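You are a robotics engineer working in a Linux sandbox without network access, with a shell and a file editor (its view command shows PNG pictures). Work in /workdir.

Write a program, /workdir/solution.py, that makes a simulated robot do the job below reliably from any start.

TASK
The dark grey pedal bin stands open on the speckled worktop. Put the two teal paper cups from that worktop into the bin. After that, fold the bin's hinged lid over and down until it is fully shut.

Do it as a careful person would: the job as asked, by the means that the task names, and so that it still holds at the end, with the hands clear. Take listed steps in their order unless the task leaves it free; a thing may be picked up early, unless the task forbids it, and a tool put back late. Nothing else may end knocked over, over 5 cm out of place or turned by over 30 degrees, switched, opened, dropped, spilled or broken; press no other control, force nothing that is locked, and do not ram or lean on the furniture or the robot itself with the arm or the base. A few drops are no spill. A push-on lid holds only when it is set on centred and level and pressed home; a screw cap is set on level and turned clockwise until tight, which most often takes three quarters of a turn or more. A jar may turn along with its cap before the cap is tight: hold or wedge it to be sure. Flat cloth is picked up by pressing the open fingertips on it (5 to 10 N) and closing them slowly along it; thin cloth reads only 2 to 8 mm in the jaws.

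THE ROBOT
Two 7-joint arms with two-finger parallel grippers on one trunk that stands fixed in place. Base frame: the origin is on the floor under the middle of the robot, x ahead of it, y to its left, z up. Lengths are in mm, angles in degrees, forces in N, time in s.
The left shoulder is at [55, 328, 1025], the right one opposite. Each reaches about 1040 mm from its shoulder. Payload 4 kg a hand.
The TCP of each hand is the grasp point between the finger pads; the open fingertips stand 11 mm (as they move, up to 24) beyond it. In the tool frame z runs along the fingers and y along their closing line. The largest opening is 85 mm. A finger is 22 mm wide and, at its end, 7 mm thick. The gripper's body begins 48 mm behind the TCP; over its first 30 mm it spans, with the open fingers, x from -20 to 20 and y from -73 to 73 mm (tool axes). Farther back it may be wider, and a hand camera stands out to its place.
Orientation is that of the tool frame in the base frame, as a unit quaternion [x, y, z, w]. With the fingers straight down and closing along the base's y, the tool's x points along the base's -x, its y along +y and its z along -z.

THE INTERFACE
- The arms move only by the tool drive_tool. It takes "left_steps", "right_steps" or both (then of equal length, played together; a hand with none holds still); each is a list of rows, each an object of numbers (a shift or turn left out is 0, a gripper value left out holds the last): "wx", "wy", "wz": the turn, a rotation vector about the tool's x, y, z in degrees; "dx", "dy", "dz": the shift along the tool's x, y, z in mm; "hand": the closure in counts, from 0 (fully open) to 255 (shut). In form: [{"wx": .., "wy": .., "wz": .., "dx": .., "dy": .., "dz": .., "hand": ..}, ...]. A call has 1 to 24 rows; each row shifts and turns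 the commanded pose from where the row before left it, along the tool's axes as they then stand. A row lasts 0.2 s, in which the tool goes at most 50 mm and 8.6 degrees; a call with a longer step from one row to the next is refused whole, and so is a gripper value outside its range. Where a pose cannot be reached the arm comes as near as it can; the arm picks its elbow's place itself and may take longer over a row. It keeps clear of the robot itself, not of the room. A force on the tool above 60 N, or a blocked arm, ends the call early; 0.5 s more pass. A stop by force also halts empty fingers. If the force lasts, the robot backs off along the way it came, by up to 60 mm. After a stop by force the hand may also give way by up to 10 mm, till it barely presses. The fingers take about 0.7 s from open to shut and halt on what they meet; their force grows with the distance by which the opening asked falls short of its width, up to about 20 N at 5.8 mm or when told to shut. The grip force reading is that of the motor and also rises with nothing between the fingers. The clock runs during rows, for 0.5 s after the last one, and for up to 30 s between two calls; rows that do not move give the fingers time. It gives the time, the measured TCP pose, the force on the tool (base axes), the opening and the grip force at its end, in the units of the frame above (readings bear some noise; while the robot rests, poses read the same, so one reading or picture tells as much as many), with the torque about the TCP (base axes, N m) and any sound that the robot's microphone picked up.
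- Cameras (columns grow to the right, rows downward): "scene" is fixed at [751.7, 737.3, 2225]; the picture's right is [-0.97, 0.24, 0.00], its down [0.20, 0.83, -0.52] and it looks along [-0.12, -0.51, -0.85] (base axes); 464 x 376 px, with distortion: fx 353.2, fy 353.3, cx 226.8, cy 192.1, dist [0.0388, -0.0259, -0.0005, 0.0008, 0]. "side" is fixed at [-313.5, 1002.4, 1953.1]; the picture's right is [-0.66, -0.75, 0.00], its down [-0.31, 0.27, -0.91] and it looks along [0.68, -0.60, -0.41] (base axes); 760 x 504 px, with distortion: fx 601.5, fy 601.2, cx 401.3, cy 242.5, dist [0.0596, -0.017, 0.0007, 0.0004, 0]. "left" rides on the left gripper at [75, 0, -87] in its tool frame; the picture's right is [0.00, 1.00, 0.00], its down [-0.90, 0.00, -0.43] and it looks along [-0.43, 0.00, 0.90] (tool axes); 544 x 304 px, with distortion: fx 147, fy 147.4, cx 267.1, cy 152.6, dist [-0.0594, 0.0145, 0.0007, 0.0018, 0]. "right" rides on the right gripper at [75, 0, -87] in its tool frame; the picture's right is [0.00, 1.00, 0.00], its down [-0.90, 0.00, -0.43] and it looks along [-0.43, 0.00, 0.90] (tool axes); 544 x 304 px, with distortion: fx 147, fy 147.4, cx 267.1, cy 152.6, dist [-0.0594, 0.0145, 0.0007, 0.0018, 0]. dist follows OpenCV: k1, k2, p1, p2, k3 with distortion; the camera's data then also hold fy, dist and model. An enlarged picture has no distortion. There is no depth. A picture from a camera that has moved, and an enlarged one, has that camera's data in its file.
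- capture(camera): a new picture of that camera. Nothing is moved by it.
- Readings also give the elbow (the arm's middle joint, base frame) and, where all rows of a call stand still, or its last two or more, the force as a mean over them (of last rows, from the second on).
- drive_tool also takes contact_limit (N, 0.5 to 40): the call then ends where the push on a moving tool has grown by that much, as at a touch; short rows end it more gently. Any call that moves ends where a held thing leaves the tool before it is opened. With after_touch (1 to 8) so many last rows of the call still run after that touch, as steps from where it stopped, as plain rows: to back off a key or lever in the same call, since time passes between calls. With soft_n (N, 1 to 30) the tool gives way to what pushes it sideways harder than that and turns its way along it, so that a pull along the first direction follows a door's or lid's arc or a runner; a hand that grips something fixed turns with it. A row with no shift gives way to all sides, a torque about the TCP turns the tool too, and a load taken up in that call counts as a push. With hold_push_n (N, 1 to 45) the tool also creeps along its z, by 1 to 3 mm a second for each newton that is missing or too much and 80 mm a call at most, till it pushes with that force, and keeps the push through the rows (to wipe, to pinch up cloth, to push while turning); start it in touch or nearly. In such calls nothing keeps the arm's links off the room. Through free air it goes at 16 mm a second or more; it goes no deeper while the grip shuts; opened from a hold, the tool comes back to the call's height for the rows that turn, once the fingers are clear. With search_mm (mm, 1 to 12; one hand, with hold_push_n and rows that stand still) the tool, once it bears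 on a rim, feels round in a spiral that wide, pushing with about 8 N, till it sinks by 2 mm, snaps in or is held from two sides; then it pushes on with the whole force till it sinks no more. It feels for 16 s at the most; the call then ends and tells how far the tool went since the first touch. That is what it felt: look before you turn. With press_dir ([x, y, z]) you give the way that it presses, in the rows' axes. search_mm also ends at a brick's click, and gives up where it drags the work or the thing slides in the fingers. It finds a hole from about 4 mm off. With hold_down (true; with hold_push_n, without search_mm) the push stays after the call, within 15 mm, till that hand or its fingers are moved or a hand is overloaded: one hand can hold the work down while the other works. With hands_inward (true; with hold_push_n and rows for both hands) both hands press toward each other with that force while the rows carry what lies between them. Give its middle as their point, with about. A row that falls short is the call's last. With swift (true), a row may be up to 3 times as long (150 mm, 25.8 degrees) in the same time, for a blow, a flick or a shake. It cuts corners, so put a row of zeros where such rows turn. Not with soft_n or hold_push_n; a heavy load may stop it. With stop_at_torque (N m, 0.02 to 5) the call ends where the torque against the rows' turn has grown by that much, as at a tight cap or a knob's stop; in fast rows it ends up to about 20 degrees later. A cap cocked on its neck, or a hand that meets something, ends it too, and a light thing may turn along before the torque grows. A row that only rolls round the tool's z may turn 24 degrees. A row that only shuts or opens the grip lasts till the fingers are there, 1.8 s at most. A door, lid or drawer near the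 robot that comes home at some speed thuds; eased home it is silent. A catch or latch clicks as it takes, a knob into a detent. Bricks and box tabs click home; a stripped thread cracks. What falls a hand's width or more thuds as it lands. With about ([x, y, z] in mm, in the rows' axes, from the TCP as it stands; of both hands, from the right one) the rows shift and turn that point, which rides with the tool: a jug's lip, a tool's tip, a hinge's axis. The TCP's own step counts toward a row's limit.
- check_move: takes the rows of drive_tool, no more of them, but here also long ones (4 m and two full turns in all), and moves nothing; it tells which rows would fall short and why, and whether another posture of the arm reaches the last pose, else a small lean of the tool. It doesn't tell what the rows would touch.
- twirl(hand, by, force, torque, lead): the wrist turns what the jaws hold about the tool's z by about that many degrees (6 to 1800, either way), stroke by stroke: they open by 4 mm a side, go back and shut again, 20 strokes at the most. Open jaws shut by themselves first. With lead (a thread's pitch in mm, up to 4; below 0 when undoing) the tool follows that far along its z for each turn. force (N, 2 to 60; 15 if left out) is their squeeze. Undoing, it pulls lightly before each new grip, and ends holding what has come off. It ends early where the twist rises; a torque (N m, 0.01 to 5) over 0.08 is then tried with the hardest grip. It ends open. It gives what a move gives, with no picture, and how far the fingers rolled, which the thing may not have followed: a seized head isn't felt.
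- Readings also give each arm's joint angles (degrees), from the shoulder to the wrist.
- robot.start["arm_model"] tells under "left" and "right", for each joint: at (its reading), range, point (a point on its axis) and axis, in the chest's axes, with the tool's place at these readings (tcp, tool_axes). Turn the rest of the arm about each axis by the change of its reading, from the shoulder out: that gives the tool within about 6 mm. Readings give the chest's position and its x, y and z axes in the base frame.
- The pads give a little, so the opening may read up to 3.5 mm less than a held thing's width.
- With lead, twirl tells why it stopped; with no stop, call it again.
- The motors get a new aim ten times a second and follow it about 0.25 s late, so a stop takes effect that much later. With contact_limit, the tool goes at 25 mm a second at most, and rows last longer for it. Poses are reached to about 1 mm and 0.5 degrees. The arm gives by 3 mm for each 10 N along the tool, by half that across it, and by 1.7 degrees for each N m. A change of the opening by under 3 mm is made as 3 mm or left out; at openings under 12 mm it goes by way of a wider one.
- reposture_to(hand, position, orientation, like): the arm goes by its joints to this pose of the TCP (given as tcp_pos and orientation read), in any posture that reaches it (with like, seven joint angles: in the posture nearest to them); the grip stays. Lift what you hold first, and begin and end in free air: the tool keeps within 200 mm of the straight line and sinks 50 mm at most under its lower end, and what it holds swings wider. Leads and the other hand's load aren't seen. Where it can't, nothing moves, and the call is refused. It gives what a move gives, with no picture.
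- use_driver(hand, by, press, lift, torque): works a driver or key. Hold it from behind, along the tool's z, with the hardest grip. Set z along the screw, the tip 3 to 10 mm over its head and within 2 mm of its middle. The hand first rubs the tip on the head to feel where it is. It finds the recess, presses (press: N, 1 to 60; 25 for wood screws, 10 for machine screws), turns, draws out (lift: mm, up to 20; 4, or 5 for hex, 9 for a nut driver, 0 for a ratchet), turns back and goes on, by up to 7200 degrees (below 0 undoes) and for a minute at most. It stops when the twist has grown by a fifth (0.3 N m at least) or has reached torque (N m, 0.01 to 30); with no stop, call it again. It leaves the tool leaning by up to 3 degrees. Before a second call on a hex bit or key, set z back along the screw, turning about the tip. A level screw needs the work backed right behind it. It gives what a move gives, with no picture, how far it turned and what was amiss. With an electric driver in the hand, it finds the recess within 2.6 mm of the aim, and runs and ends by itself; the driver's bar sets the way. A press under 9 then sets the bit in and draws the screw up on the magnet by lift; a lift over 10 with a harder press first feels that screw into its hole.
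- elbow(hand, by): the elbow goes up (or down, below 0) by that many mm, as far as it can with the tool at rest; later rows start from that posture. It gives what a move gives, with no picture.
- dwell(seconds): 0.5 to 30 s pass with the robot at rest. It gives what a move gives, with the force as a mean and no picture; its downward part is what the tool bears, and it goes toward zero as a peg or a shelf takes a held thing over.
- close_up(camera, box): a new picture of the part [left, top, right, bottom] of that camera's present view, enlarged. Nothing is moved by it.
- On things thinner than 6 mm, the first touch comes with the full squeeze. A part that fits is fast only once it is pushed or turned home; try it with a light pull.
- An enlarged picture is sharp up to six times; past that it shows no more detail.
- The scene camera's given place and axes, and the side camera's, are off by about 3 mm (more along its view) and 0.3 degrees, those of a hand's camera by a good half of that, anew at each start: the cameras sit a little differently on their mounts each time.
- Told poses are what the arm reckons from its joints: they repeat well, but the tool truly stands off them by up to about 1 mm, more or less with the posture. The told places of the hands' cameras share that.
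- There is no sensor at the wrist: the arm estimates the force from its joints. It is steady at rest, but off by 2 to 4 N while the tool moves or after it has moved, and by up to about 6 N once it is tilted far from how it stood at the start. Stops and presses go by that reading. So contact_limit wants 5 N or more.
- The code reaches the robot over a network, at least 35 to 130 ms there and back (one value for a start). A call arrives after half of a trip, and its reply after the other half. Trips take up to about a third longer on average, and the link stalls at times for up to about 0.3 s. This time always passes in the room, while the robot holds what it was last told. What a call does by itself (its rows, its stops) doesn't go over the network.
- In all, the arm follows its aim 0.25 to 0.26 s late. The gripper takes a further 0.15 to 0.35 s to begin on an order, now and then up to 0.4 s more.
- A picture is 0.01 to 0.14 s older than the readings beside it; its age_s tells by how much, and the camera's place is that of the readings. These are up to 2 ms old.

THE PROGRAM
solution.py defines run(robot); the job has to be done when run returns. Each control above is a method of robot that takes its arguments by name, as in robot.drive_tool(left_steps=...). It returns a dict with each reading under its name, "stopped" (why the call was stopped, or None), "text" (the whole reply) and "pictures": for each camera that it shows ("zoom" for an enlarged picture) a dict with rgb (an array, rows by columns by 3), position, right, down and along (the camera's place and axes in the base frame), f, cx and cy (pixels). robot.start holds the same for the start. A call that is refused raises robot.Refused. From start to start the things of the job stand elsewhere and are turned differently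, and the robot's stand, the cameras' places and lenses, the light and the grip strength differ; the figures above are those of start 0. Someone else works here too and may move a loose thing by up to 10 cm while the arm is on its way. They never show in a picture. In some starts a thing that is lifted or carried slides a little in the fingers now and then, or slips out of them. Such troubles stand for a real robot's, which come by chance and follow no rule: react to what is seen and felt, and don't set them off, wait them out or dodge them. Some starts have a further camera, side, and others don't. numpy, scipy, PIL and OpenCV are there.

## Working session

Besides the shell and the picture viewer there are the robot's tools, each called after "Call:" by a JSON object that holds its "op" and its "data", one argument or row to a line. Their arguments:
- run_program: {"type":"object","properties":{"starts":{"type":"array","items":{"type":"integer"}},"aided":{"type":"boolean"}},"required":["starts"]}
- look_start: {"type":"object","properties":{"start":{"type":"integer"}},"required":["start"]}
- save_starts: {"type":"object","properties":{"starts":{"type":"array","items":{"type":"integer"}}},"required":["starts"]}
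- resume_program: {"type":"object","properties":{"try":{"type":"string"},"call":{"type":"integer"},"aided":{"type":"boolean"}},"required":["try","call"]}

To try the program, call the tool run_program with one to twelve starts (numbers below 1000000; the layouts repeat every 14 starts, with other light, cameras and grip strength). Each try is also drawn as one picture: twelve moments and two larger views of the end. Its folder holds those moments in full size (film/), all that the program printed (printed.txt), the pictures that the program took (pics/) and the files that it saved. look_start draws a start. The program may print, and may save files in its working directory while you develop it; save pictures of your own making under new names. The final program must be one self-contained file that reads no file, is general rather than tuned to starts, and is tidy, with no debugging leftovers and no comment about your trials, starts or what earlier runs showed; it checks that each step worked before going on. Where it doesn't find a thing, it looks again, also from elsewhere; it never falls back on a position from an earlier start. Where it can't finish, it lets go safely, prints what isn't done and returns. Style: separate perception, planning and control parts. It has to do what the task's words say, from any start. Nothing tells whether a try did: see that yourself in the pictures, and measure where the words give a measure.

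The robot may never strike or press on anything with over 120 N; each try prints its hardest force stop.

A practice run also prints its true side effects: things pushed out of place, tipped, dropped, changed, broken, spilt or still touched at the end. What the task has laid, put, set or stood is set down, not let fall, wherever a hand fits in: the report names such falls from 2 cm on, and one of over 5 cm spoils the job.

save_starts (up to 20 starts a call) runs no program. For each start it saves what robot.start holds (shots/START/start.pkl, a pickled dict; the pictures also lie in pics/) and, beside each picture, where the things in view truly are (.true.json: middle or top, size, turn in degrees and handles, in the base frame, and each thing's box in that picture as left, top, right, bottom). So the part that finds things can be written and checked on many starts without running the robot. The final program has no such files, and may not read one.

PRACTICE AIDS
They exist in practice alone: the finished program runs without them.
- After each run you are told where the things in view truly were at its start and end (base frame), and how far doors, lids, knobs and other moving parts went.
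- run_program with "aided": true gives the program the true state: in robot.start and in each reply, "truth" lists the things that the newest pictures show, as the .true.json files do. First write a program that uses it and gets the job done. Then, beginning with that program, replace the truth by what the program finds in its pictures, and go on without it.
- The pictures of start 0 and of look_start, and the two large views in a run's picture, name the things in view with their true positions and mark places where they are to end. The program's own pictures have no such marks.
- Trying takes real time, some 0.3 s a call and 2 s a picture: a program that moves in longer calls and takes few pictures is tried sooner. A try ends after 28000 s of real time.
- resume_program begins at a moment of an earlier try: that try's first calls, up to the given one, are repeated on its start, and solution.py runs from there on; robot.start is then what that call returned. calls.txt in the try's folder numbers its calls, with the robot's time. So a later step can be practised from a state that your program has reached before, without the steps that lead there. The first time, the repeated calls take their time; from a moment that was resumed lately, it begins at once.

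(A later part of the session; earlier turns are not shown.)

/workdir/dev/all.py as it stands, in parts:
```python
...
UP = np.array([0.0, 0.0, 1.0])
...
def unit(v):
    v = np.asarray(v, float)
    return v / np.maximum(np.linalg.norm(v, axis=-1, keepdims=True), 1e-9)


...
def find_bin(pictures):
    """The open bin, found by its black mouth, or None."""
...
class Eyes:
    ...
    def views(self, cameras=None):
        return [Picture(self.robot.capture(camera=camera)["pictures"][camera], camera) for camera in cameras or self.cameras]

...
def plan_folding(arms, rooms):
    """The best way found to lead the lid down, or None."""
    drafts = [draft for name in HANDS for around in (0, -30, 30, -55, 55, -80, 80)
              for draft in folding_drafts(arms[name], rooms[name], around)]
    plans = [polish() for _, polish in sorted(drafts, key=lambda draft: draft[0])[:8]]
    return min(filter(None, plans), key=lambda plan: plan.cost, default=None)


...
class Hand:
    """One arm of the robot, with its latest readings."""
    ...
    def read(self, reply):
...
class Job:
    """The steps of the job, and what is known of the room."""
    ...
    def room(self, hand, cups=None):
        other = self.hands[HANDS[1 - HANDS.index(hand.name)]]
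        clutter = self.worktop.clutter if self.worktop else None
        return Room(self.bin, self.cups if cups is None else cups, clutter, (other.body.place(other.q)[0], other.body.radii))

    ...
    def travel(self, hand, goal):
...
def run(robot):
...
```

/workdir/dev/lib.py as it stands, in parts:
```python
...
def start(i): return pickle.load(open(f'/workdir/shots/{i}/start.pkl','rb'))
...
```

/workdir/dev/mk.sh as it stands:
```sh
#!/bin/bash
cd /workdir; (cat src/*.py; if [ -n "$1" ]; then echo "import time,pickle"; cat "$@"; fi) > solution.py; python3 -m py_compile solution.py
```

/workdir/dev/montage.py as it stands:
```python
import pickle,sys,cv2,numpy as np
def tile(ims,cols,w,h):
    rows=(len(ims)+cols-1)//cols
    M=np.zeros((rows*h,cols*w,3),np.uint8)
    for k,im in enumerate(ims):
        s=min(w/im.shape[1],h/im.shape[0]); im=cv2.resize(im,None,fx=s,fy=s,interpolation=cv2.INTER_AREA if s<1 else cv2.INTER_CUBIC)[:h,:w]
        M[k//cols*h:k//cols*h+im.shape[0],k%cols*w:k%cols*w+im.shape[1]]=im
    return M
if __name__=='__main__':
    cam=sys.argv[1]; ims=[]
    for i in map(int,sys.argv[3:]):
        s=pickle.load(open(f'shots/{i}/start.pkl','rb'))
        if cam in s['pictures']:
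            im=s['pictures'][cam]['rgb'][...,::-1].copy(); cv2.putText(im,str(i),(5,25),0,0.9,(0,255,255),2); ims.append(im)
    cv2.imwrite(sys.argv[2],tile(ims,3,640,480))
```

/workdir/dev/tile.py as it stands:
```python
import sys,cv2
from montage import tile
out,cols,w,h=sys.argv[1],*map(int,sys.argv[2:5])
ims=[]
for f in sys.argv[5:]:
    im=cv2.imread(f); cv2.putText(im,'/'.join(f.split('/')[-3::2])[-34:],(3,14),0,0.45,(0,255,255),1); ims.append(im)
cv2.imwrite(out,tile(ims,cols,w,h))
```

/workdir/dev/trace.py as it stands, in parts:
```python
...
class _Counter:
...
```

Call:
{"op": "run_program", "data": {
  "starts": [9,12],
  "aided": true
}}

```text
start 9: the program ran to its end; ended at 451 s after 256 calls; force stops 0; side effects: none; picture: runs/014_start9/film.png
truly, at the start (base frame, mm): spare paper cup middle [649.0, 667.0, 949.0], turned -117.0 degrees; pedal bin middle [680.0, 130.0, 1082.0], turned -11.0 degrees; spare paper cup middle [653.0, 433.0, 949.0], turned 78.0 degrees; pedal bin lid middle [707.0, 275.0, 1384.0], turned to 94.0 degrees (shut 0.0, open 94.0)
truly, at the end (base frame, mm): spare paper cup middle [711.0, 112.0, 973.0], turned -104.0 degrees; pedal bin middle [680.0, 130.0, 1082.0], turned -10.0 degrees; spare paper cup middle [630.0, 126.0, 973.0], turned 62.0 degrees; pedal bin lid middle [707.0, 275.0, 1384.0], turned to 94.0 degrees (shut 0.0, open 94.0)
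truly, parts that move: pedal bin lid turns from 0 (shut) to 94 (open) degrees: 94 at the start, 94 to 94 on the way, 94 at the end; pedal turns from 0 (shut) to 6 (open) degrees: -0 at the start, -0 to -0 on the way, -0 at the end; top right studio unit drawer slides from 0 (shut) to 475 (open) mm: 0 at the start, 0 to 0 on the way, 0 at the end; second right studio unit drawer slides from 0 (shut) to 475 (open) mm: 0 at the start, 0 to 0 on the way, 0 at the end
.0]]
[26] route 3.8s left lean 20 cost 8 spot None
[33] look_at_cup 0.3s [655.8 433.5 949. ] [0.0, 0.0, 1.0]
[36] look_at_cup 0.2s [655.4 433.5 949. ] [0.0, 0.0, 1.0]
[38] grip 0.0s w 58.8 f 5.1
[41] lowering_for 0.1s clr 14.9 fall 2.7 tilt 14
[52] look_at_bin 3.2s [682.4 132.7] 80.1 lid 94
[54] fit_held_cup 0.2s [-1.3  0.  -4.3] 5deg
[54] lowering_for 0.1s clr 14.4 fall 3.3 tilt 19
[68] cups_in_bin 1.5s [[632.0, 127.0, 1.0]]
[82] survey 4.1s bin [683.6 132.1] 80.9 cups [[654.5, 668.9, 1.0]]
[82] route 5.2s left lean 20 cost 9 spot None
[89] look_at_cup 0.3s [650.5 668.1 949. ] [0.0, -0.0, 1.0]
Trouble: the cup is no longer as it was.
[109] survey 3.8s bin [683.3 131.8] 80.8 cups [[601.6, 724.6, 1.0]]
[109] route 5.0s left lean 20 cost 9 spot None
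[116] look_at_cup 0.4s [598.  724.2 949. ] [0.0, 0.0, 1.0]
[119] look_at_cup 0.3s [598.  724.2 949. ] [0.0, 0.0, 1.0]
[121] grip 0.0s w 58.8 f 4.1
[124] lowering_for 0.1s clr 13.1 fall 5.1 tilt 10
Trouble: the left arm stopped: stopped (left hand): the held thing left the tool; the commanded pose is now the measured one.
[127] lowering_for 0.1s clr 13.1 fall 5.1 tilt 10
[136] look_at_bin 2.6s [680.9 133.6] 80.0 lid 93
[138] lowering_for 0.1s clr 13.3 fall 5.3 tilt 10
[156] cups_in_bin 1.0s [[714.0, 113.0, 1.0], [632.0, 127.0, 1.0]]
[164] look_at_bin 1.8s [683.3 132.1] 80.8 lid 94
[164] plan_folding 10.6s left 24
Trouble: the left arm took another posture than planned.
[176] look_at_bin 2.5s [683.3 131.8] 80.7 lid 94
[176] plan_folding 13.1s left 24
Trouble: the left arm took another posture than planned.
[188] look_at_bin 2.2s [683.6 132.1] 80.9 lid 94
[188] plan_folding 11.6s left 24
Trouble: the left arm took another posture than planned.
[200] look_at_bin 2.1s [683.6 131.8] 80.9 lid 94
[200] plan_folding 11.9s left 24
Trouble: the left arm took another posture than planned.
[212] look_at_bin 2.7s [683.6 131.8] 80.9 lid 94
[212] plan_folding 10.5s left 24
Trouble: the left arm took another posture than planned.
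[224] look_at_bin 1.9s [683.  131.8] 80.6 lid 94
[224] plan_folding 13.1s left 24
Trouble: the left arm took another posture than planned.
[236] look_at_bin 1.9s [683.6 131.8] 80.9 lid 94
[236] plan_folding 11.6s left 24
Trouble: the left arm took another posture than planned.
[248] look_at_bin 2.3s [683.3 131.8] 80.9 lid 94
[248] plan_folding 12.7s left 24
Trouble: the left arm took another posture than planned.
Not done: 2 of 2 cups are in the bin, and its lid is not known to be shut.
real 506 cpu 154

start 12: the program ran to its end; ended at 473 s after 332 calls; force stops 0; side effects: none; picture: runs/014_start12/film.png
truly, at the start (base frame, mm): spare paper cup middle [452.0, 155.0, 949.0], turned 89.0 degrees; pedal bin middle [604.0, -316.0, 1082.0], turned -91.0 degrees; spare paper cup middle [563.0, 59.0, 949.0], turned -117.0 degrees; pedal bin lid middle [752.0, -320.0, 1384.0], turned to 94.0 degrees (shut 0.0, open 94.0); pedal middle [454.0, -312.0, 949.0], turned to -0.0 degrees (shut 0.0, open 6.0)
truly, at the end (base frame, mm): spare paper cup middle [578.0, -353.0, 973.0], turned 71.0 degrees; pedal bin middle [604.0, -316.0, 1082.0], turned -91.0 degrees; spare paper cup middle [614.0, -257.0, 973.0], turned 129.0 degrees; pedal bin lid middle [603.0, -316.0, 1273.0], turned to -0.0 degrees (shut 0.0, open 94.0)
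truly, parts that move: pedal bin lid turns from 0 (shut) to 94 (open) degrees: 94 at the start, -0 to 94 on the way, -0 at the end; pedal turns from 0 (shut) to 6 (open) degrees: -0 at the start, -0 to -0 on the way, -0 at the end; top right studio unit drawer slides from 0 (shut) to 475 (open) mm: 0 at the start, 0 to 0 on the way, 0 at the end; second right studio unit drawer slides from 0 (shut) to 475 (open) mm: 0 at the start, 0 to 0 on the way, 0 at the end
_at_bin 2.3s [ 605.  -314.3] -1.3 lid 94
[54] lowering_for 0.1s clr 15.4 fall 2.1 tilt 10
[70] cups_in_bin 1.6s [[579.0, -350.0, 1.0]]
[86] survey 3.9s bin [ 604.7 -314.3] -1.3 cups [[563.7, 62.6, 1.0]]
[86] route 4.6s right lean 20 cost 10 spot None
[93] look_at_cup 0.2s [564.7  61.6 949. ] [0.0, 0.0, 1.0]
[96] look_at_cup 0.3s [564.7  61.2 949. ] [0.0, 0.0, 1.0]
[98] grip 0.0s w 59.5 f 4.1
Trouble: the right arm stopped: stopped in row 5 (right hand): the held thing left the tool; the commanded pose is now the measured one.
[106] grip 0.0s w 34.0 f 0.0
[117] cups_in_bin 1.4s [[580.0, -351.0, 1.0]]
[132] survey 3.4s bin [ 604.4 -314.3] -1.2 cups [[562.1, 62.9, 1.0]]
[132] route 5.1s right lean 10 cost 11 spot None
[139] look_at_cup 0.3s [562.7  61.9 949. ] [0.0, 0.0, 1.0]
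[142] look_at_cup 0.3s [563.1  62.7 949. ] [0.0, 0.0, 1.0]
[144] grip 0.0s w 59.5 f 4.8
Trouble: the right arm stopped: stopped in row 7 (right hand): the held thing left the tool; the commanded pose is now the measured one.
[153] grip 0.0s w 34.0 f 0.1
Trouble: the cup has slipped out.
[155] grip 0.0s w 27.2 f 0.0
[165] cups_in_bin 1.7s [[581.0, -351.0, 1.0]]
[181] survey 3.8s bin [ 604.7 -314. ] -1.3 cups [[558.4, 64.4, 1.0]]
[181] route 4.5s right lean 10 cost 10 spot None
[188] look_at_cup 0.2s [558.8  63.4 949. ] [0.0, 0.0, 1.0]
[191] look_at_cup 0.2s [558.8  63.  949. ] [0.0, 0.0, 1.0]
[193] grip 0.0s w 59.5 f 4.9
Trouble: the right arm stopped: stopped in row 8 (right hand): the held thing left the tool; the commanded pose is now the measured one.
[201] grip 0.0s w 34.0 f 0.0
[211] cups_in_bin 1.3s [[580.0, -351.0, 1.0]]
[227] survey 3.8s bin [ 604.4 -314. ] -1.2 cups [[552.3, 68.5, 1.0]]
[227] route 4.4s right lean 10 cost 11 spot None
[234] look_at_cup 0.3s [553.3  67.5 949. ] [0.0, 0.0, 1.0]
[237] look_at_cup 0.2s [553.7  67.5 949. ] [0.0, 0.0, 1.0]
[239] grip 0.0s w 59.5 f 3.8
[242] lowering_for 0.1s clr 14.7 fall 2.4 tilt 12
[252] look_at_bin 2.2s [ 605.3 -316.4] -1.2 lid 94
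[254] fit_held_cup 0.2s [ 0.8  0.  -4.8] 1deg
[254] lowering_for 0.2s clr 14.4 fall 3.0 tilt 12
[270] cups_in_bin 1.3s [[580.0, -350.0, 1.0], [617.0, -254.0, 1.0]]
[279] look_at_bin 2.8s [ 605.  -314.6] -1.2 lid 93
[279] plan_folding 9.8s left 35
[290] look_at_bin 2.3s [ 605.  -312.8] -1.8 lid 93
[306] ['heard: thud']
[312] look_at_bin 2.7s [ 605.6 -312.5] 0.1 lid 1
press 4.024906509058383
[332] look_at_bin 2.1s [ 604.7 -313.7] 1.2 lid 1
Done: both cups are in the bin and its lid is shut.
real 467 cpu 82
```

View /workdir/runs/014_start12/film.png

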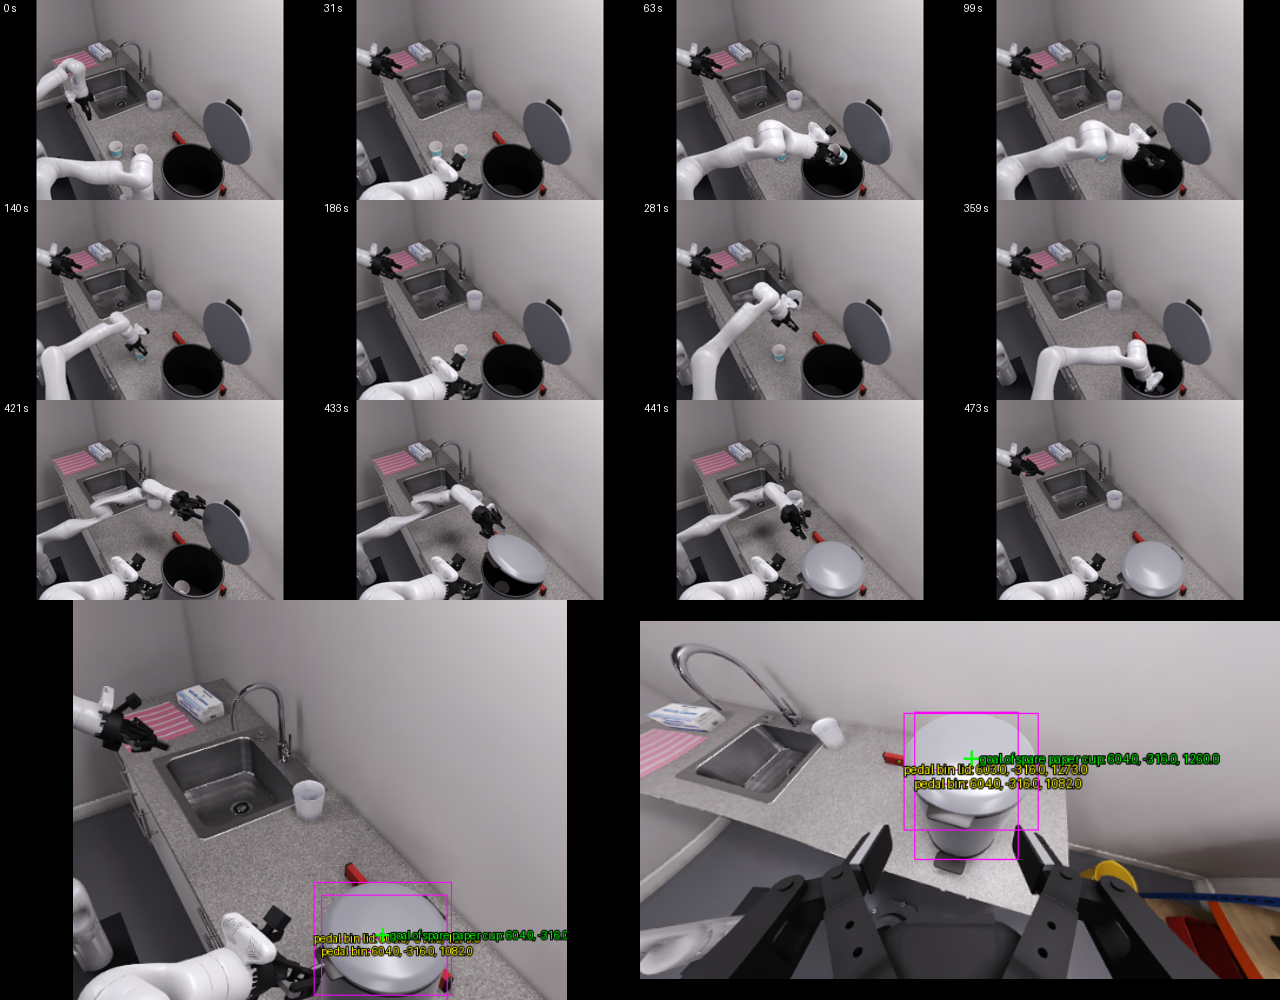

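```bash
cd /workdir/runs/014_start12; head -12 printed.txt; sed -n '94,108p;142,156p' calls.txt | cut -c1-260; echo; sed -n '120,128p;164,177p' ../014_start9/calls.txt | cut -c1-400
```

```text
[28] survey 5.7s bin [ 604.7 -314.3] -1.2 cups [[563.8, 63.1, 1.0], [452.8, 160.0, 1.0]]
[28] route 3.0s right lean 10 cost 10 spot None
[35] look_at_cup 0.3s [452.8 158.  949. ] [-0.0, 0.0, 1.0]
[38] look_at_cup 0.3s [452.4 158.  949. ] [-0.0, 0.0, 1.0]
[40] grip 0.0s w 59.5 f 4.2
[43] lowering_for 0.1s clr 15.2 fall 2.1 tilt 10
[52] look_at_bin 2.3s [ 605.  -314.3] -1.3 lid 94
[54] lowering_for 0.1s clr 15.4 fall 2.1 tilt 10
[70] cups_in_bin 1.6s [[579.0, -350.0, 1.0]]
[86] survey 3.9s bin [ 604.7 -314.3] -1.3 cups [[563.7, 62.6, 1.0]]
[86] route 4.6s right lean 20 cost 10 spot None
[93] look_at_cup 0.2s [564.7  61.6 949. ] [0.0, 0.0, 1.0]
94 135.7 s drive_tool
95 135.7 s capture
96 135.8 s close_up
97 138.4 s drive_tool
98 139.8 s drive_tool
99 141.0 s drive_tool
100 141.8 s drive_tool
101 143.1 s drive_tool
102 144.3 s drive_tool
103 145.6 s drive_tool
104 146.8 s drive_tool
105 148.1 s drive_tool
106 149.3 s drive_tool
107 150.9 s drive_tool
108 153.4 s drive_tool
142 197.4 s close_up
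143 200.1 s drive_tool
144 201.4 s drive_tool
145 203.1 s drive_tool
146 205.1 s drive_tool
147 206.3 s drive_tool
148 207.6 s drive_tool
149 208.8 s drive_tool
150 210.1 s drive_tool
151 211.3 s drive_tool
152 212.6 s drive_tool
153 213.9 s drive_tool
154 215.1 s drive_tool
155 216.4 s drive_tool
156 218.3 s drive_tool

120 167.5 s drive_tool
121 169.6 s drive_tool
122 172.9 s drive_tool
123 172.9 s capture
124 173.0 s close_up
125 175.7 s reposture_to
126 175.8 s capture
127 175.9 s close_up
128 178.3 s reposture_to
164 241.1 s capture
165 255.0 s drive_tool
166 257.1 s reposture_to
167 259.1 s reposture_to
168 260.2 s reposture_to
169 261.1 s reposture_to
170 262.0 s reposture_to
171 264.2 s reposture_to
172 266.0 s reposture_to
173 266.1 s capture
174 266.2 s capture
175 266.3 s capture
176 266.4 s capture
177 282.7 s drive_tool
```

```bash
cd /workdir/dev; ls ../runs/014_start9/pics/*zoom.png | xargs -n1 basename | tr '\n' ' '; echo;  ls ../runs/014_start12/pics/*zoom.png | xargs -n1 basename | tr '\n' ' '; ls ../runs/014_start9 ../runs/014_start9/film
```

```text
021_zoom.png 022_zoom.png 023_zoom.png 024_zoom.png 025_zoom.png 026_zoom.png 027_zoom.png 028_zoom.png 029_zoom.png 038_zoom.png 041_zoom.png 048_zoom.png 063_zoom.png 083_zoom.png 094_zoom.png 095_zoom.png 096_zoom.png 097_zoom.png 098_zoom.png 099_zoom.png 108_zoom.png 111_zoom.png 125_zoom.png 126_zoom.png 127_zoom.png 128_zoom.png 129_zoom.png 130_zoom.png 138_zoom.png 142_zoom.png 147_zoom.png 151_zoom.png 163_zoom.png 184_zoom.png 
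024_zoom.png 025_zoom.png 026_zoom.png 027_zoom.png 028_zoom.png 029_zoom.png 030_zoom.png 031_zoom.png 032_zoom.png 042_zoom.png 045_zoom.png 051_zoom.png 064_zoom.png 086_zoom.png 099_zoom.png 100_zoom.png 101_zoom.png 102_zoom.png 103_zoom.png 104_zoom.png 113_zoom.png 116_zoom.png 140_zoom.png 152_zoom.png 153_zoom.png 154_zoom.png 155_zoom.png 156_zoom.png 157_zoom.png 165_zoom.png 169_zoom.png 194_zoom.png 206_zoom.png 207_zoom.png 208_zoom.png 209_zoom.png 210_zoom.png 211_zoom.png 219_zoom.png 222_zoom.png 244_zoom.png 256_zoom.png 257_zoom.png 258_zoom.png 259_zoom.png 260_zoom.png 261_zoom.png 269_zoom.png 272_zoom.png 277_zoom.png 290_zoom.png 308_zoom.png ../runs/014_start9:
calls.txt
film
film.png
pics
printed.txt
solution.py

../runs/014_start9/film:
00_0s.png
01_23s.png
02_63s.png
03_80s.png
04_113s.png
05_144s.png
06_185s.png
07_235s.png
08_311s.png
09_365s.png
10_424s.png
11_451s.png
```

```bash
cd /workdir/dev; cat > z.py <<'E'
import sys,glob,subprocess
fs=[]
for a in sys.argv[1:]:
    if '_' in a: run=a
    else: fs+=glob.glob(f'/workdir/runs/{run}/pics/{int(a):03d}_*.png')
subprocess.run(['python3','/workdir/dev/tile.py','/workdir/dev/m.png','3' if len(fs)<=9 else '4','480','330']+fs)
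E
python3 z.py 014_start9 48 63 83 142 147 151 163 184 014_start12 51 64 277 290
```

```text
(no output)
```

View /workdir/dev/m.png

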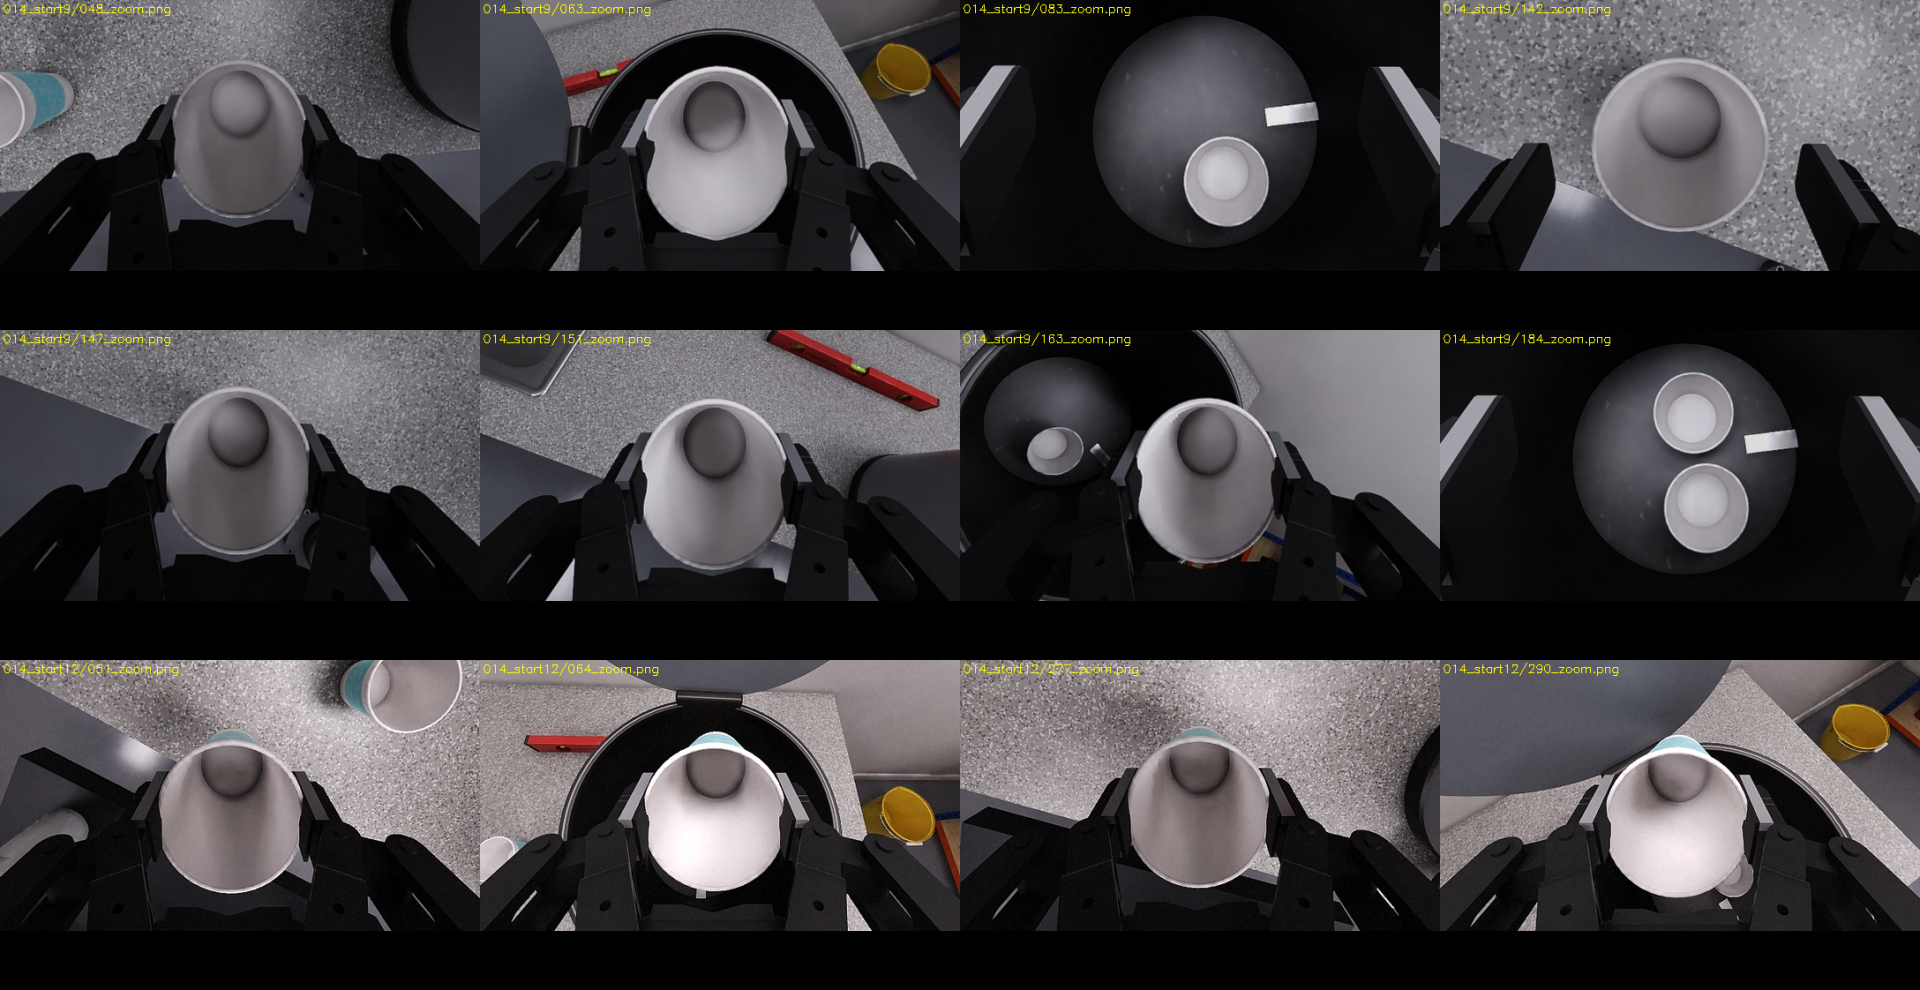

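```bash
cd /workdir; cat > dev/x1.py <<'E'
def run(robot):
    np.set_printoptions(precision=1,suppress=True,linewidth=170)
    print(robot.start['text'][:1500])
    s=robot.start
    def rd(r): 
        print(r['clock'],r['right_tcp_pos'],r['right_gripper_width'],r['right_grasp_force'],r['right_ft_force'],r['stopped'],[t['centre'] for t in r.get('truth',[]) if 'cup' in t['name']] if isinstance(r.get('truth'),list) else r.get('truth') and str(r['truth'])[:300])
    A=Rotation.from_quat(s['right_orientation']).as_matrix()
    d=unit(1.5*UP-A[:,2])@A
    rd(s)
    rd(robot.close_up(camera='right',box=[180,100,360,300]) | s)
    for k in range(8):
        r=robot.drive_tool(right_steps=[dict(dx=9*d[0],dy=9*d[1],dz=9*d[2])]); rd(r)
        z=robot.close_up(camera='right',box=[180,100,360,300])
        print('    ',str(z.get('truth'))[:200])
E
dev/mk.sh dev/x1.py
```

```text
(no output)
```

Call:
{"op": "resume_program", "data": {
  "try": "014_start12",
  "call": 98,
  "aided": true
}}

```text
start 12: the program ran to its end; ended at 147 s after 17 calls; force stops 0; side effects: spare cup is still touched; picture: runs/015_start12/film.png
truly, at the start (base frame, mm): spare paper cup middle [452.0, 155.0, 949.0], turned 89.0 degrees; pedal bin middle [604.0, -316.0, 1082.0], turned -91.0 degrees; spare paper cup middle [563.0, 59.0, 949.0], turned -117.0 degrees; pedal bin lid middle [752.0, -320.0, 1384.0], turned to 94.0 degrees (shut 0.0, open 94.0); pedal middle [454.0, -312.0, 949.0], turned to -0.0 degrees (shut 0.0, open 6.0)
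truly, at the end (base frame, mm): spare paper cup middle [578.0, -353.0, 973.0], turned 71.0 degrees; pedal bin middle [604.0, -316.0, 1082.0], turned -91.0 degrees; spare paper cup middle [554.0, 59.0, 1019.0], turned -118.0 degrees; pedal bin lid middle [752.0, -320.0, 1384.0], turned to 94.0 degrees (shut 0.0, open 94.0); top right studio unit drawer middle [626.0, 199.0, 779.0], slid to 0.0 (shut 0.0, open 475.0); spirit level middle [808.0, -133.0, 936.0], turned -90.0 degrees; pedal middle [454.0, -312.0, 949.0], turned to -0.0 degrees (shut 0.0, open 6.0); second right studio unit drawer middle [626.0, 199.0, 636.0], slid to 0.0 (shut 0.0, open 475.0)
truly, parts that move: pedal bin lid turns from 0 (shut) to 94 (open) degrees: 94 at the start, 94 to 94 on the way, 94 at the end; pedal turns from 0 (shut) to 6 (open) degrees: -0 at the start, -0 to -0 on the way, -0 at the end; top right studio unit drawer slides from 0 (shut) to 475 (open) mm: 0 at the start, 0 to 0 on the way, 0 at the end; second right studio unit drawer slides from 0 (shut) to 475 (open) mm: 0 at the start, 0 to 0 on the way, 0 at the end
64.0, 60.8, 986.6] 58.8 3.5 [-0.2, -1.2, -1.4] None [[578.0, -353.0, 973.0], [563.0, 61.0, 957.0]]
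     [{'name': 'spare paper cup', 'centre': [578.0, -353.0, 973.0], 'size': [70.0, 69.0, 78.0], 'yaw': 71.0, 'tilt': 0, 'foot_top_z': [934.0, 1012.0]}, {'name': 'pedal bin', 'centre': [604.0, -316.0, 1082.
141.9 [562.5, 60.7, 995.6] 58.8 3.2 [-0.5, -1.1, -0.2] None [[578.0, -353.0, 973.0], [561.0, 61.0, 965.0]]
     [{'name': 'spare paper cup', 'centre': [578.0, -353.0, 973.0], 'size': [70.0, 69.0, 78.0], 'yaw': 71.0, 'tilt': 0, 'foot_top_z': [934.0, 1012.0]}, {'name': 'pedal bin', 'centre': [604.0, -316.0, 1082.
142.8 [561.8, 60.1, 1004.6] 58.8 3.6 [-1.3, -0.5, -0.2] None [[578.0, -353.0, 973.0], [560.0, 60.0, 975.0]]
     [{'name': 'spare paper cup', 'centre': [578.0, -353.0, 973.0], 'size': [70.0, 69.0, 78.0], 'yaw': 71.0, 'tilt': 0, 'foot_top_z': [934.0, 1012.0]}, {'name': 'pedal bin', 'centre': [604.0, -316.0, 1082.
143.6 [559.7, 60.0, 1014.0] 58.8 3.6 [0.7, -0.4, -0.8] None [[578.0, -353.0, 973.0], [558.0, 60.0, 984.0]]
     [{'name': 'spare paper cup', 'centre': [578.0, -353.0, 973.0], 'size': [70.0, 69.0, 78.0], 'yaw': 71.0, 'tilt': 0, 'foot_top_z': [934.0, 1012.0]}, {'name': 'pedal bin', 'centre': [604.0, -316.0, 1082.
144.4 [559.2, 58.8, 1022.6] 58.8 3.9 [-0.9, -0.8, -1.0] None [[578.0, -353.0, 973.0], [558.0, 59.0, 993.0]]
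     [{'name': 'spare paper cup', 'centre': [578.0, -353.0, 973.0], 'size': [70.0, 69.0, 78.0], 'yaw': 71.0, 'tilt': 0, 'foot_top_z': [934.0, 1012.0]}, {'name': 'pedal bin', 'centre': [604.0, -316.0, 1082.
145.4 [557.6, 59.5, 1031.5] 58.8 3.3 [0.0, -1.4, -0.2] None [[578.0, -353.0, 973.0], [556.0, 59.0, 1002.0]]
     [{'name': 'spare paper cup', 'centre': [578.0, -353.0, 973.0], 'size': [70.0, 69.0, 78.0], 'yaw': 71.0, 'tilt': 0, 'foot_top_z': [934.0, 1012.0]}, {'name': 'pedal bin', 'centre': [604.0, -316.0, 1082.
146.2 [556.6, 59.5, 1040.0] 58.8 3.6 [-0.6, -0.8, 0.6] None [[578.0, -353.0, 973.0], [555.0, 60.0, 1010.0]]
     [{'name': 'spare paper cup', 'centre': [578.0, -353.0, 973.0], 'size': [70.0, 69.0, 78.0], 'yaw': 71.0, 'tilt': 0, 'foot_top_z': [934.0, 1012.0]}, {'name': 'pedal bin', 'centre': [604.0, -316.0, 1082.
147.1 [555.4, 58.9, 1049.1] 58.8 3.5 [0.0, -0.9, 0.0] None [[578.0, -353.0, 973.0], [554.0, 59.0, 1019.0]]
     [{'name': 'spare paper cup', 'centre': [578.0, -353.0, 973.0], 'size': [70.0, 69.0, 78.0], 'yaw': 71.0, 'tilt': 0, 'foot_top_z': [934.0, 1012.0]}, {'name': 'pedal bin', 'centre': [604.0, -316.0, 1082.
```

```bash
cd /workdir; cat > dev/x1.py <<'E'
def run(robot):
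    s=robot.start
    def rd(r): 
        print(r['clock'],r['right_tcp_pos'],r['right_gripper_width'],r['right_grasp_force'],r['right_ft_force'],r['stopped'],[(t['centre'],t['tilt']) for t in r.get('truth',[]) if 'cup' in t['name']][1:])
    A=Rotation.from_quat(s['right_orientation']).as_matrix()
    d=unit(1.5*UP-A[:,2])@A*8.5
    rd(s)
    r=robot.drive_tool(right_steps=[dict(dx=d[0],dy=d[1],dz=d[2])]*13); rd(r)
    print(r['text'][:300])
    for k in range(3):
        robot.close_up(camera='right',box=[180,100,360,300])
        rd(robot.dwell(seconds=0.5))
E
dev/mk.sh dev/x1.py
```

```text
(no output)
```

Call:
{"op": "resume_program", "data": {
  "try": "014_start12",
  "call": 98,
  "aided": true
}}

```text
start 12: the program ran to its end; ended at 145 s after 7 calls; force stops 0; side effects: none; picture: runs/016_start12/film.png
truly, at the start (base frame, mm): spare paper cup middle [452.0, 155.0, 949.0], turned 89.0 degrees; pedal bin middle [604.0, -316.0, 1082.0], turned -91.0 degrees; spare paper cup middle [563.0, 59.0, 949.0], turned -117.0 degrees; pedal bin lid middle [752.0, -320.0, 1384.0], turned to 94.0 degrees (shut 0.0, open 94.0); pedal middle [454.0, -312.0, 949.0], turned to -0.0 degrees (shut 0.0, open 6.0)
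truly, at the end (base frame, mm): pedal bin middle [604.0, -316.0, 1082.0], turned -91.0 degrees; spare paper cup middle [561.0, 60.0, 949.0], turned -123.0 degrees; pedal bin lid middle [752.0, -320.0, 1384.0], turned to 94.0 degrees (shut 0.0, open 94.0); top right studio unit drawer middle [626.0, 199.0, 779.0], slid to 0.0 (shut 0.0, open 475.0); spirit level middle [808.0, -133.0, 936.0], turned -90.0 degrees; pedal middle [454.0, -312.0, 949.0], turned to -0.0 degrees (shut 0.0, open 6.0); second right studio unit drawer middle [626.0, 199.0, 636.0], slid to 0.0 (shut 0.0, open 475.0); used mixing tub middle [850.0, 395.0, 964.0], turned -90.0 degrees
truly, parts that move: pedal bin lid turns from 0 (shut) to 94 (open) degrees: 94 at the start, 94 to 94 on the way, 94 at the end; pedal turns from 0 (shut) to 6 (open) degrees: -0 at the start, -0 to -0 on the way, -0 at the end; top right studio unit drawer slides from 0 (shut) to 475 (open) mm: 0 at the start, 0 to 0 on the way, 0 at the end; second right studio unit drawer slides from 0 (shut) to 475 (open) mm: 0 at the start, 0 to 0 on the way, 0 at the end
139.8 [565.2, 61.8, 979.8] 59.5 4.2 [-1.1, -0.2, 3.6] None []
141.1 [560.3, 60.4, 1013.6] 58.0 0.0 [0.2, -0.5, -1.7] stopped in row 5 (right hand): the held thing left the tool; the commanded pose is now the measured one []
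clock: 141.1
left_tcp_pos: [395.1, 340.1, 1399.6]
left_orientation: [0.881, -0.117, 0.455, 0.061]
left_ft_force: [1.2, 1.7, 0.2]
left_ft_torque: [-0.11, 0.34, -0.36]
left_gripper_width: 85.2
left_grasp_force: 0.1
left_joint angles: [-106.5, 35.8, -154.5, 79.7, 39.1, 79.9, -17.9]
left_elbow: [-26.1, 
142.2 [560.4, 60.4, 1013.6] 58.0 0.1 [0.3, -0.7, -1.8] None []
143.3 [560.4, 60.4, 1013.6] 58.0 0.0 [0.3, -0.8, -1.7] None []
144.5 [560.4, 60.4, 1013.6] 58.0 0.2 [0.3, -0.7, -1.7] None []
```

```bash
cd /workdir; cat > dev/x1.py <<'E'
def run(robot):
    s=robot.start
    def rd(r): 
        print(r['clock'],r['right_tcp_pos'],r['right_gripper_width'],r['right_grasp_force'],r['right_ft_force'],r['stopped'],[(t['centre'],t['tilt'],t['size']) for t in r.get('truth',[]) if 'cup' in t['name']][-1:])
    A=Rotation.from_quat(s['right_orientation']).as_matrix()
    d=unit(1.5*UP-A[:,2])@A*8.5
    rd(s)
    for w in (54,50):
        rd(robot.drive_tool(right_steps=[dict(hand=3*(85-w))]))
    r=robot.drive_tool(right_steps=[dict(dx=d[0],dy=d[1],dz=d[2])]*13); rd(r)
    robot.close_up(camera='right',box=[180,100,360,300])
    for w in (46,42,38,30):
        rd(robot.drive_tool(right_steps=[dict(hand=3*(85-w))]))
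    robot.close_up(camera='right',box=[180,100,360,300])
E
dev/mk.sh dev/x1.py
```

```text
(no output)
```

Call:
{"op": "resume_program", "data": {
  "try": "014_start12",
  "call": 98,
  "aided": true
}}

```text
start 12: the program ran to its end; ended at 151 s after 9 calls; force stops 0; side effects: spare cup broken; spare cup is still touched; picture: runs/017_start12/film.png
truly, at the start (base frame, mm): spare paper cup middle [452.0, 155.0, 949.0], turned 89.0 degrees; pedal bin middle [604.0, -316.0, 1082.0], turned -91.0 degrees; spare paper cup middle [563.0, 59.0, 949.0], turned -117.0 degrees; pedal bin lid middle [752.0, -320.0, 1384.0], turned to 94.0 degrees (shut 0.0, open 94.0); pedal middle [454.0, -312.0, 949.0], turned to -0.0 degrees (shut 0.0, open 6.0)
truly, at the end (base frame, mm): pedal bin middle [604.0, -316.0, 1082.0], turned -91.0 degrees; spare paper cup middle [550.0, 60.0, 1053.0], turned -120.0 degrees; pedal bin lid middle [752.0, -320.0, 1384.0], turned to 94.0 degrees (shut 0.0, open 94.0); top right studio unit drawer middle [626.0, 199.0, 779.0], slid to 0.0 (shut 0.0, open 475.0); spirit level middle [808.0, -133.0, 936.0], turned -90.0 degrees; pedal middle [454.0, -312.0, 949.0], turned to -0.0 degrees (shut 0.0, open 6.0)
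truly, parts that move: pedal bin lid turns from 0 (shut) to 94 (open) degrees: 94 at the start, 94 to 94 on the way, 94 at the end; pedal turns from 0 (shut) to 6 (open) degrees: -0 at the start, -0 to -0 on the way, -0 at the end; top right studio unit drawer slides from 0 (shut) to 475 (open) mm: 0 at the start, 0 to 0 on the way, 0 at the end; second right studio unit drawer slides from 0 (shut) to 475 (open) mm: 0 at the start, 0 to 0 on the way, 0 at the end
139.8 [565.2, 61.8, 979.8] 59.5 4.2 [-1.1, -0.2, 3.6] None [([563.0, 62.0, 949.0], 0, [70.0, 69.0, 78.0])]
140.9 [565.1, 60.8, 979.5] 56.5 6.0 [-1.9, -0.2, 4.3] None [([564.0, 60.0, 949.0], 0, [70.0, 69.0, 78.0])]
142.1 [565.1, 60.7, 980.0] 52.8 8.8 [-2.1, -0.3, 5.4] None [([564.0, 61.0, 949.0], 0, [70.0, 69.0, 78.0])]
146.0 [550.3, 59.8, 1086.7] 52.5 7.9 [-0.7, -1.5, -0.1] None [([549.0, 59.0, 1056.0], 0, [70.0, 69.0, 78.0])]
147.1 [551.0, 60.5, 1086.6] 48.8 10.4 [-1.0, -1.7, 0.5] None [([550.0, 60.0, 1055.0], 0, [70.0, 69.0, 78.0])]
148.0 [551.0, 60.5, 1086.6] 46.0 12.4 [-0.9, -1.7, 0.5] None [([550.0, 60.0, 1055.0], 0, [70.0, 69.0, 78.0])]
149.0 [551.0, 60.5, 1086.6] 42.0 13.3 [-0.9, -1.6, 0.5] None [([550.0, 60.0, 1054.0], 0, [70.0, 69.0, 78.0])]
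150.9 [551.0, 60.5, 1086.6] 34.8 16.7 [-0.9, -1.7, 0.6] None [([550.0, 60.0, 1053.0], 0, [70.0, 69.0, 78.0])]
```

```bash
cd /workdir; cat > dev/x1.py <<'E'
def run(robot):
    s=robot.start
    def rd(r): 
        print(r['clock'],r['right_tcp_pos'],r['right_gripper_width'],r['right_grasp_force'],r['right_ft_force'],r['stopped'],[(t['centre'],t['tilt']) for t in r.get('truth',[]) if 'cup' in t['name']][-1:])
    A=Rotation.from_quat(s['right_orientation']).as_matrix()
    d=unit(1.5*UP-A[:,2])@A*8.5
    def cyc(n):
        for k in range(n):
            r=robot.drive_tool(right_steps=[dict(dx=d[0],dy=d[1],dz=d[2])]*10); rd(r)
            if r['stopped']: return
            r=robot.drive_tool(right_steps=[dict(dx=-d[0],dy=-d[1],dz=-d[2])]*10); rd(r)
            if r['stopped']: return
    for w in (54,50): robot.drive_tool(right_steps=[dict(dx=0)]*3)
    cyc(5)
E
dev/mk.sh dev/x1.py
```

```text
(no output)
```

Call:
{"op": "resume_program", "data": {
  "try": "014_start12",
  "call": 98,
  "aided": true
}}

```text
start 12: the program ran to its end; ended at 168 s after 12 calls; force stops 0; side effects: spare cup is still touched; picture: runs/018_start12/film.png
truly, at the start (base frame, mm): spare paper cup middle [452.0, 155.0, 949.0], turned 89.0 degrees; pedal bin middle [604.0, -316.0, 1082.0], turned -91.0 degrees; spare paper cup middle [563.0, 59.0, 949.0], turned -117.0 degrees; pedal bin lid middle [752.0, -320.0, 1384.0], turned to 94.0 degrees (shut 0.0, open 94.0); pedal middle [454.0, -312.0, 949.0], turned to -0.0 degrees (shut 0.0, open 6.0)
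truly, at the end (base frame, mm): pedal bin middle [604.0, -316.0, 1082.0], turned -91.0 degrees; spare paper cup middle [563.0, 60.0, 949.0], turned -120.0 degrees; pedal bin lid middle [752.0, -320.0, 1384.0], turned to 94.0 degrees (shut 0.0, open 94.0); top right studio unit drawer middle [626.0, 199.0, 779.0], slid to 0.0 (shut 0.0, open 475.0); spirit level middle [808.0, -133.0, 936.0], turned -90.0 degrees; second right studio unit drawer middle [626.0, 199.0, 636.0], slid to 0.0 (shut 0.0, open 475.0); pedal middle [454.0, -312.0, 949.0], turned to -0.0 degrees (shut 0.0, open 6.0); used mixing tub middle [850.0, 395.0, 964.0], turned -90.0 degrees
truly, parts that move: pedal bin lid turns from 0 (shut) to 94 (open) degrees: 94 at the start, 94 to 94 on the way, 94 at the end; pedal turns from 0 (shut) to 6 (open) degrees: -0 at the start, -0 to -0 on the way, -0 at the end; top right studio unit drawer slides from 0 (shut) to 475 (open) mm: 0 at the start, 0 to 0 on the way, 0 at the end; second right studio unit drawer slides from 0 (shut) to 475 (open) mm: 0 at the start, 0 to 0 on the way, 0 at the end
144.7 [553.5, 59.8, 1062.5] 58.8 4.1 [-1.2, -1.5, -0.7] None [([552.0, 60.0, 1033.0], 0)]
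147.4 [565.6, 60.7, 977.8] 58.8 3.4 [-0.1, -1.3, 2.2] None [([564.0, 60.0, 949.0], 0)]
149.9 [553.9, 59.6, 1062.2] 58.8 3.6 [-0.6, -0.7, -0.6] None [([552.0, 60.0, 1033.0], 0)]
152.5 [564.9, 61.1, 977.8] 58.8 3.4 [0.2, -1.0, 2.4] None [([563.0, 61.0, 949.0], 0)]
155.1 [553.5, 59.5, 1062.1] 58.8 3.8 [1.2, -1.2, -1.2] None [([552.0, 59.0, 1034.0], 0)]
157.8 [565.3, 61.2, 977.8] 58.8 3.7 [-1.0, -0.6, 1.2] None [([563.0, 61.0, 949.0], 0)]
160.3 [553.4, 59.3, 1061.6] 58.8 3.9 [-0.4, -1.6, -0.5] None [([552.0, 59.0, 1033.0], 0)]
162.9 [565.6, 60.9, 977.4] 58.5 3.3 [-0.2, -1.4, 1.7] None [([564.0, 61.0, 949.0], 0)]
165.4 [553.6, 59.2, 1062.1] 58.8 3.1 [-0.7, -0.8, 0.4] None [([552.0, 59.0, 1034.0], 0)]
168.0 [565.4, 60.4, 977.5] 58.5 3.1 [0.1, -0.5, 1.5] None [([563.0, 60.0, 949.0], 0)]
```

```bash
cd /workdir; sed -i 's/    for w in (54,50): robot.drive_tool(right_steps=\[dict(dx=0)\]\*3)/    for w in (54,50): rd(robot.drive_tool(right_steps=[dict(hand=3*(85-w))]))/' dev/x1.py; dev/mk.sh dev/x1.py
```

```text
(no output)
```

Call:
{"op": "resume_program", "data": {
  "try": "014_start12",
  "call": 98,
  "aided": true
}}

```text
start 12: the program ran to its end; ended at 168 s after 12 calls; force stops 0; side effects: spare cup is still touched; picture: runs/019_start12/film.png
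truly, at the start (base frame, mm): spare paper cup middle [452.0, 155.0, 949.0], turned 89.0 degrees; pedal bin middle [604.0, -316.0, 1082.0], turned -91.0 degrees; spare paper cup middle [563.0, 59.0, 949.0], turned -117.0 degrees; pedal bin lid middle [752.0, -320.0, 1384.0], turned to 94.0 degrees (shut 0.0, open 94.0); pedal middle [454.0, -312.0, 949.0], turned to -0.0 degrees (shut 0.0, open 6.0)
truly, at the end (base frame, mm): pedal bin middle [604.0, -316.0, 1082.0], turned -91.0 degrees; spare paper cup middle [564.0, 60.0, 949.0], turned -120.0 degrees; pedal bin lid middle [752.0, -320.0, 1384.0], turned to 94.0 degrees (shut 0.0, open 94.0); top right studio unit drawer middle [626.0, 199.0, 779.0], slid to 0.0 (shut 0.0, open 475.0); spirit level middle [808.0, -133.0, 936.0], turned -90.0 degrees; second right studio unit drawer middle [626.0, 199.0, 636.0], slid to 0.0 (shut 0.0, open 475.0); pedal middle [454.0, -312.0, 949.0], turned to -0.0 degrees (shut 0.0, open 6.0); used mixing tub middle [850.0, 395.0, 964.0], turned -90.0 degrees
truly, parts that move: pedal bin lid turns from 0 (shut) to 94 (open) degrees: 94 at the start, 94 to 94 on the way, 94 at the end; pedal turns from 0 (shut) to 6 (open) degrees: -0 at the start, -0 to -0 on the way, -0 at the end; top right studio unit drawer slides from 0 (shut) to 475 (open) mm: 0 at the start, 0 to 0 on the way, 0 at the end; second right studio unit drawer slides from 0 (shut) to 475 (open) mm: 0 at the start, 0 to 0 on the way, 0 at the end
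140.9 [565.1, 60.8, 979.5] 56.5 6.0 [-1.9, -0.2, 4.3] None [([564.0, 60.0, 949.0], 0)]
142.1 [565.1, 60.7, 980.0] 52.8 8.8 [-2.1, -0.3, 5.4] None [([564.0, 61.0, 949.0], 0)]
144.8 [553.3, 59.7, 1061.6] 52.5 7.9 [-0.9, -1.9, -1.2] None [([552.0, 59.0, 1031.0], 0)]
147.4 [565.3, 60.5, 978.6] 52.0 7.8 [-0.3, -0.1, 2.1] None [([564.0, 60.0, 949.0], 0)]
149.9 [553.7, 59.7, 1062.0] 52.5 7.6 [-1.1, -0.4, 0.2] None [([552.0, 59.0, 1033.0], 0)]
152.5 [565.3, 61.3, 978.2] 52.5 7.8 [-0.3, -0.9, 2.8] None [([564.0, 61.0, 949.0], 0)]
155.1 [554.0, 59.5, 1062.1] 52.5 7.5 [-0.1, -0.9, -0.5] None [([552.0, 59.0, 1033.0], 0)]
157.6 [565.5, 60.6, 978.1] 52.5 8.0 [-1.1, -1.0, 2.0] None [([564.0, 61.0, 949.0], 0)]
160.2 [554.0, 59.3, 1062.0] 52.5 8.0 [-0.2, -1.7, 0.3] None [([553.0, 59.0, 1033.0], 0)]
162.7 [565.1, 60.6, 977.8] 52.5 7.9 [-0.7, -0.7, 2.7] None [([564.0, 61.0, 949.0], 0)]
165.4 [553.3, 59.8, 1062.0] 52.5 7.8 [-0.1, -2.1, 0.0] None [([552.0, 60.0, 1033.0], 0)]
168.0 [565.4, 60.6, 977.8] 52.5 7.7 [-0.2, 0.1, 1.0] None [([564.0, 60.0, 949.0], 0)]
```

```bash
cd /workdir; cat > dev/res.py <<'E'
def resumed(robot,n,counted=0):
    s=pickle.load(open(f'/workdir/shots/{n}/start.pkl','rb'))
    r=_Counter(robot); now=dict(robot.start)
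    r.start=s; job=Job(r)
    for h in job.hands.values(): h.read(now|{'stopped':None})
    job.homes={k:h.q.copy() for k,h in job.hands.items()}
    job.counted=counted
    return job
_hop=Hand.hop
def hop(h,q):
    try: _hop(h,q)
    finally:
        if np.abs(h.q-q).max()>6: print('  hop',q,'got',h.q)
Hand.hop=hop
E
cat > dev/x2.py <<'E'
def run(robot):
    job=resumed(robot,9,2)
    job.bin=find_bin(job.eyes.views())
    print(job.arms['left'].low,job.arms['left'].high)
    folding = plan_folding(job.arms, {name: job.room(hand) for name, hand in job.hands.items()})
    print(folding.path[::3])
    hand=job.hands[folding.arm.name]
    job.travel(hand,folding.path[0])
E
dev/mk.sh dev/trace.py dev/res.py dev/x2.py
```

```text
(no output)
```

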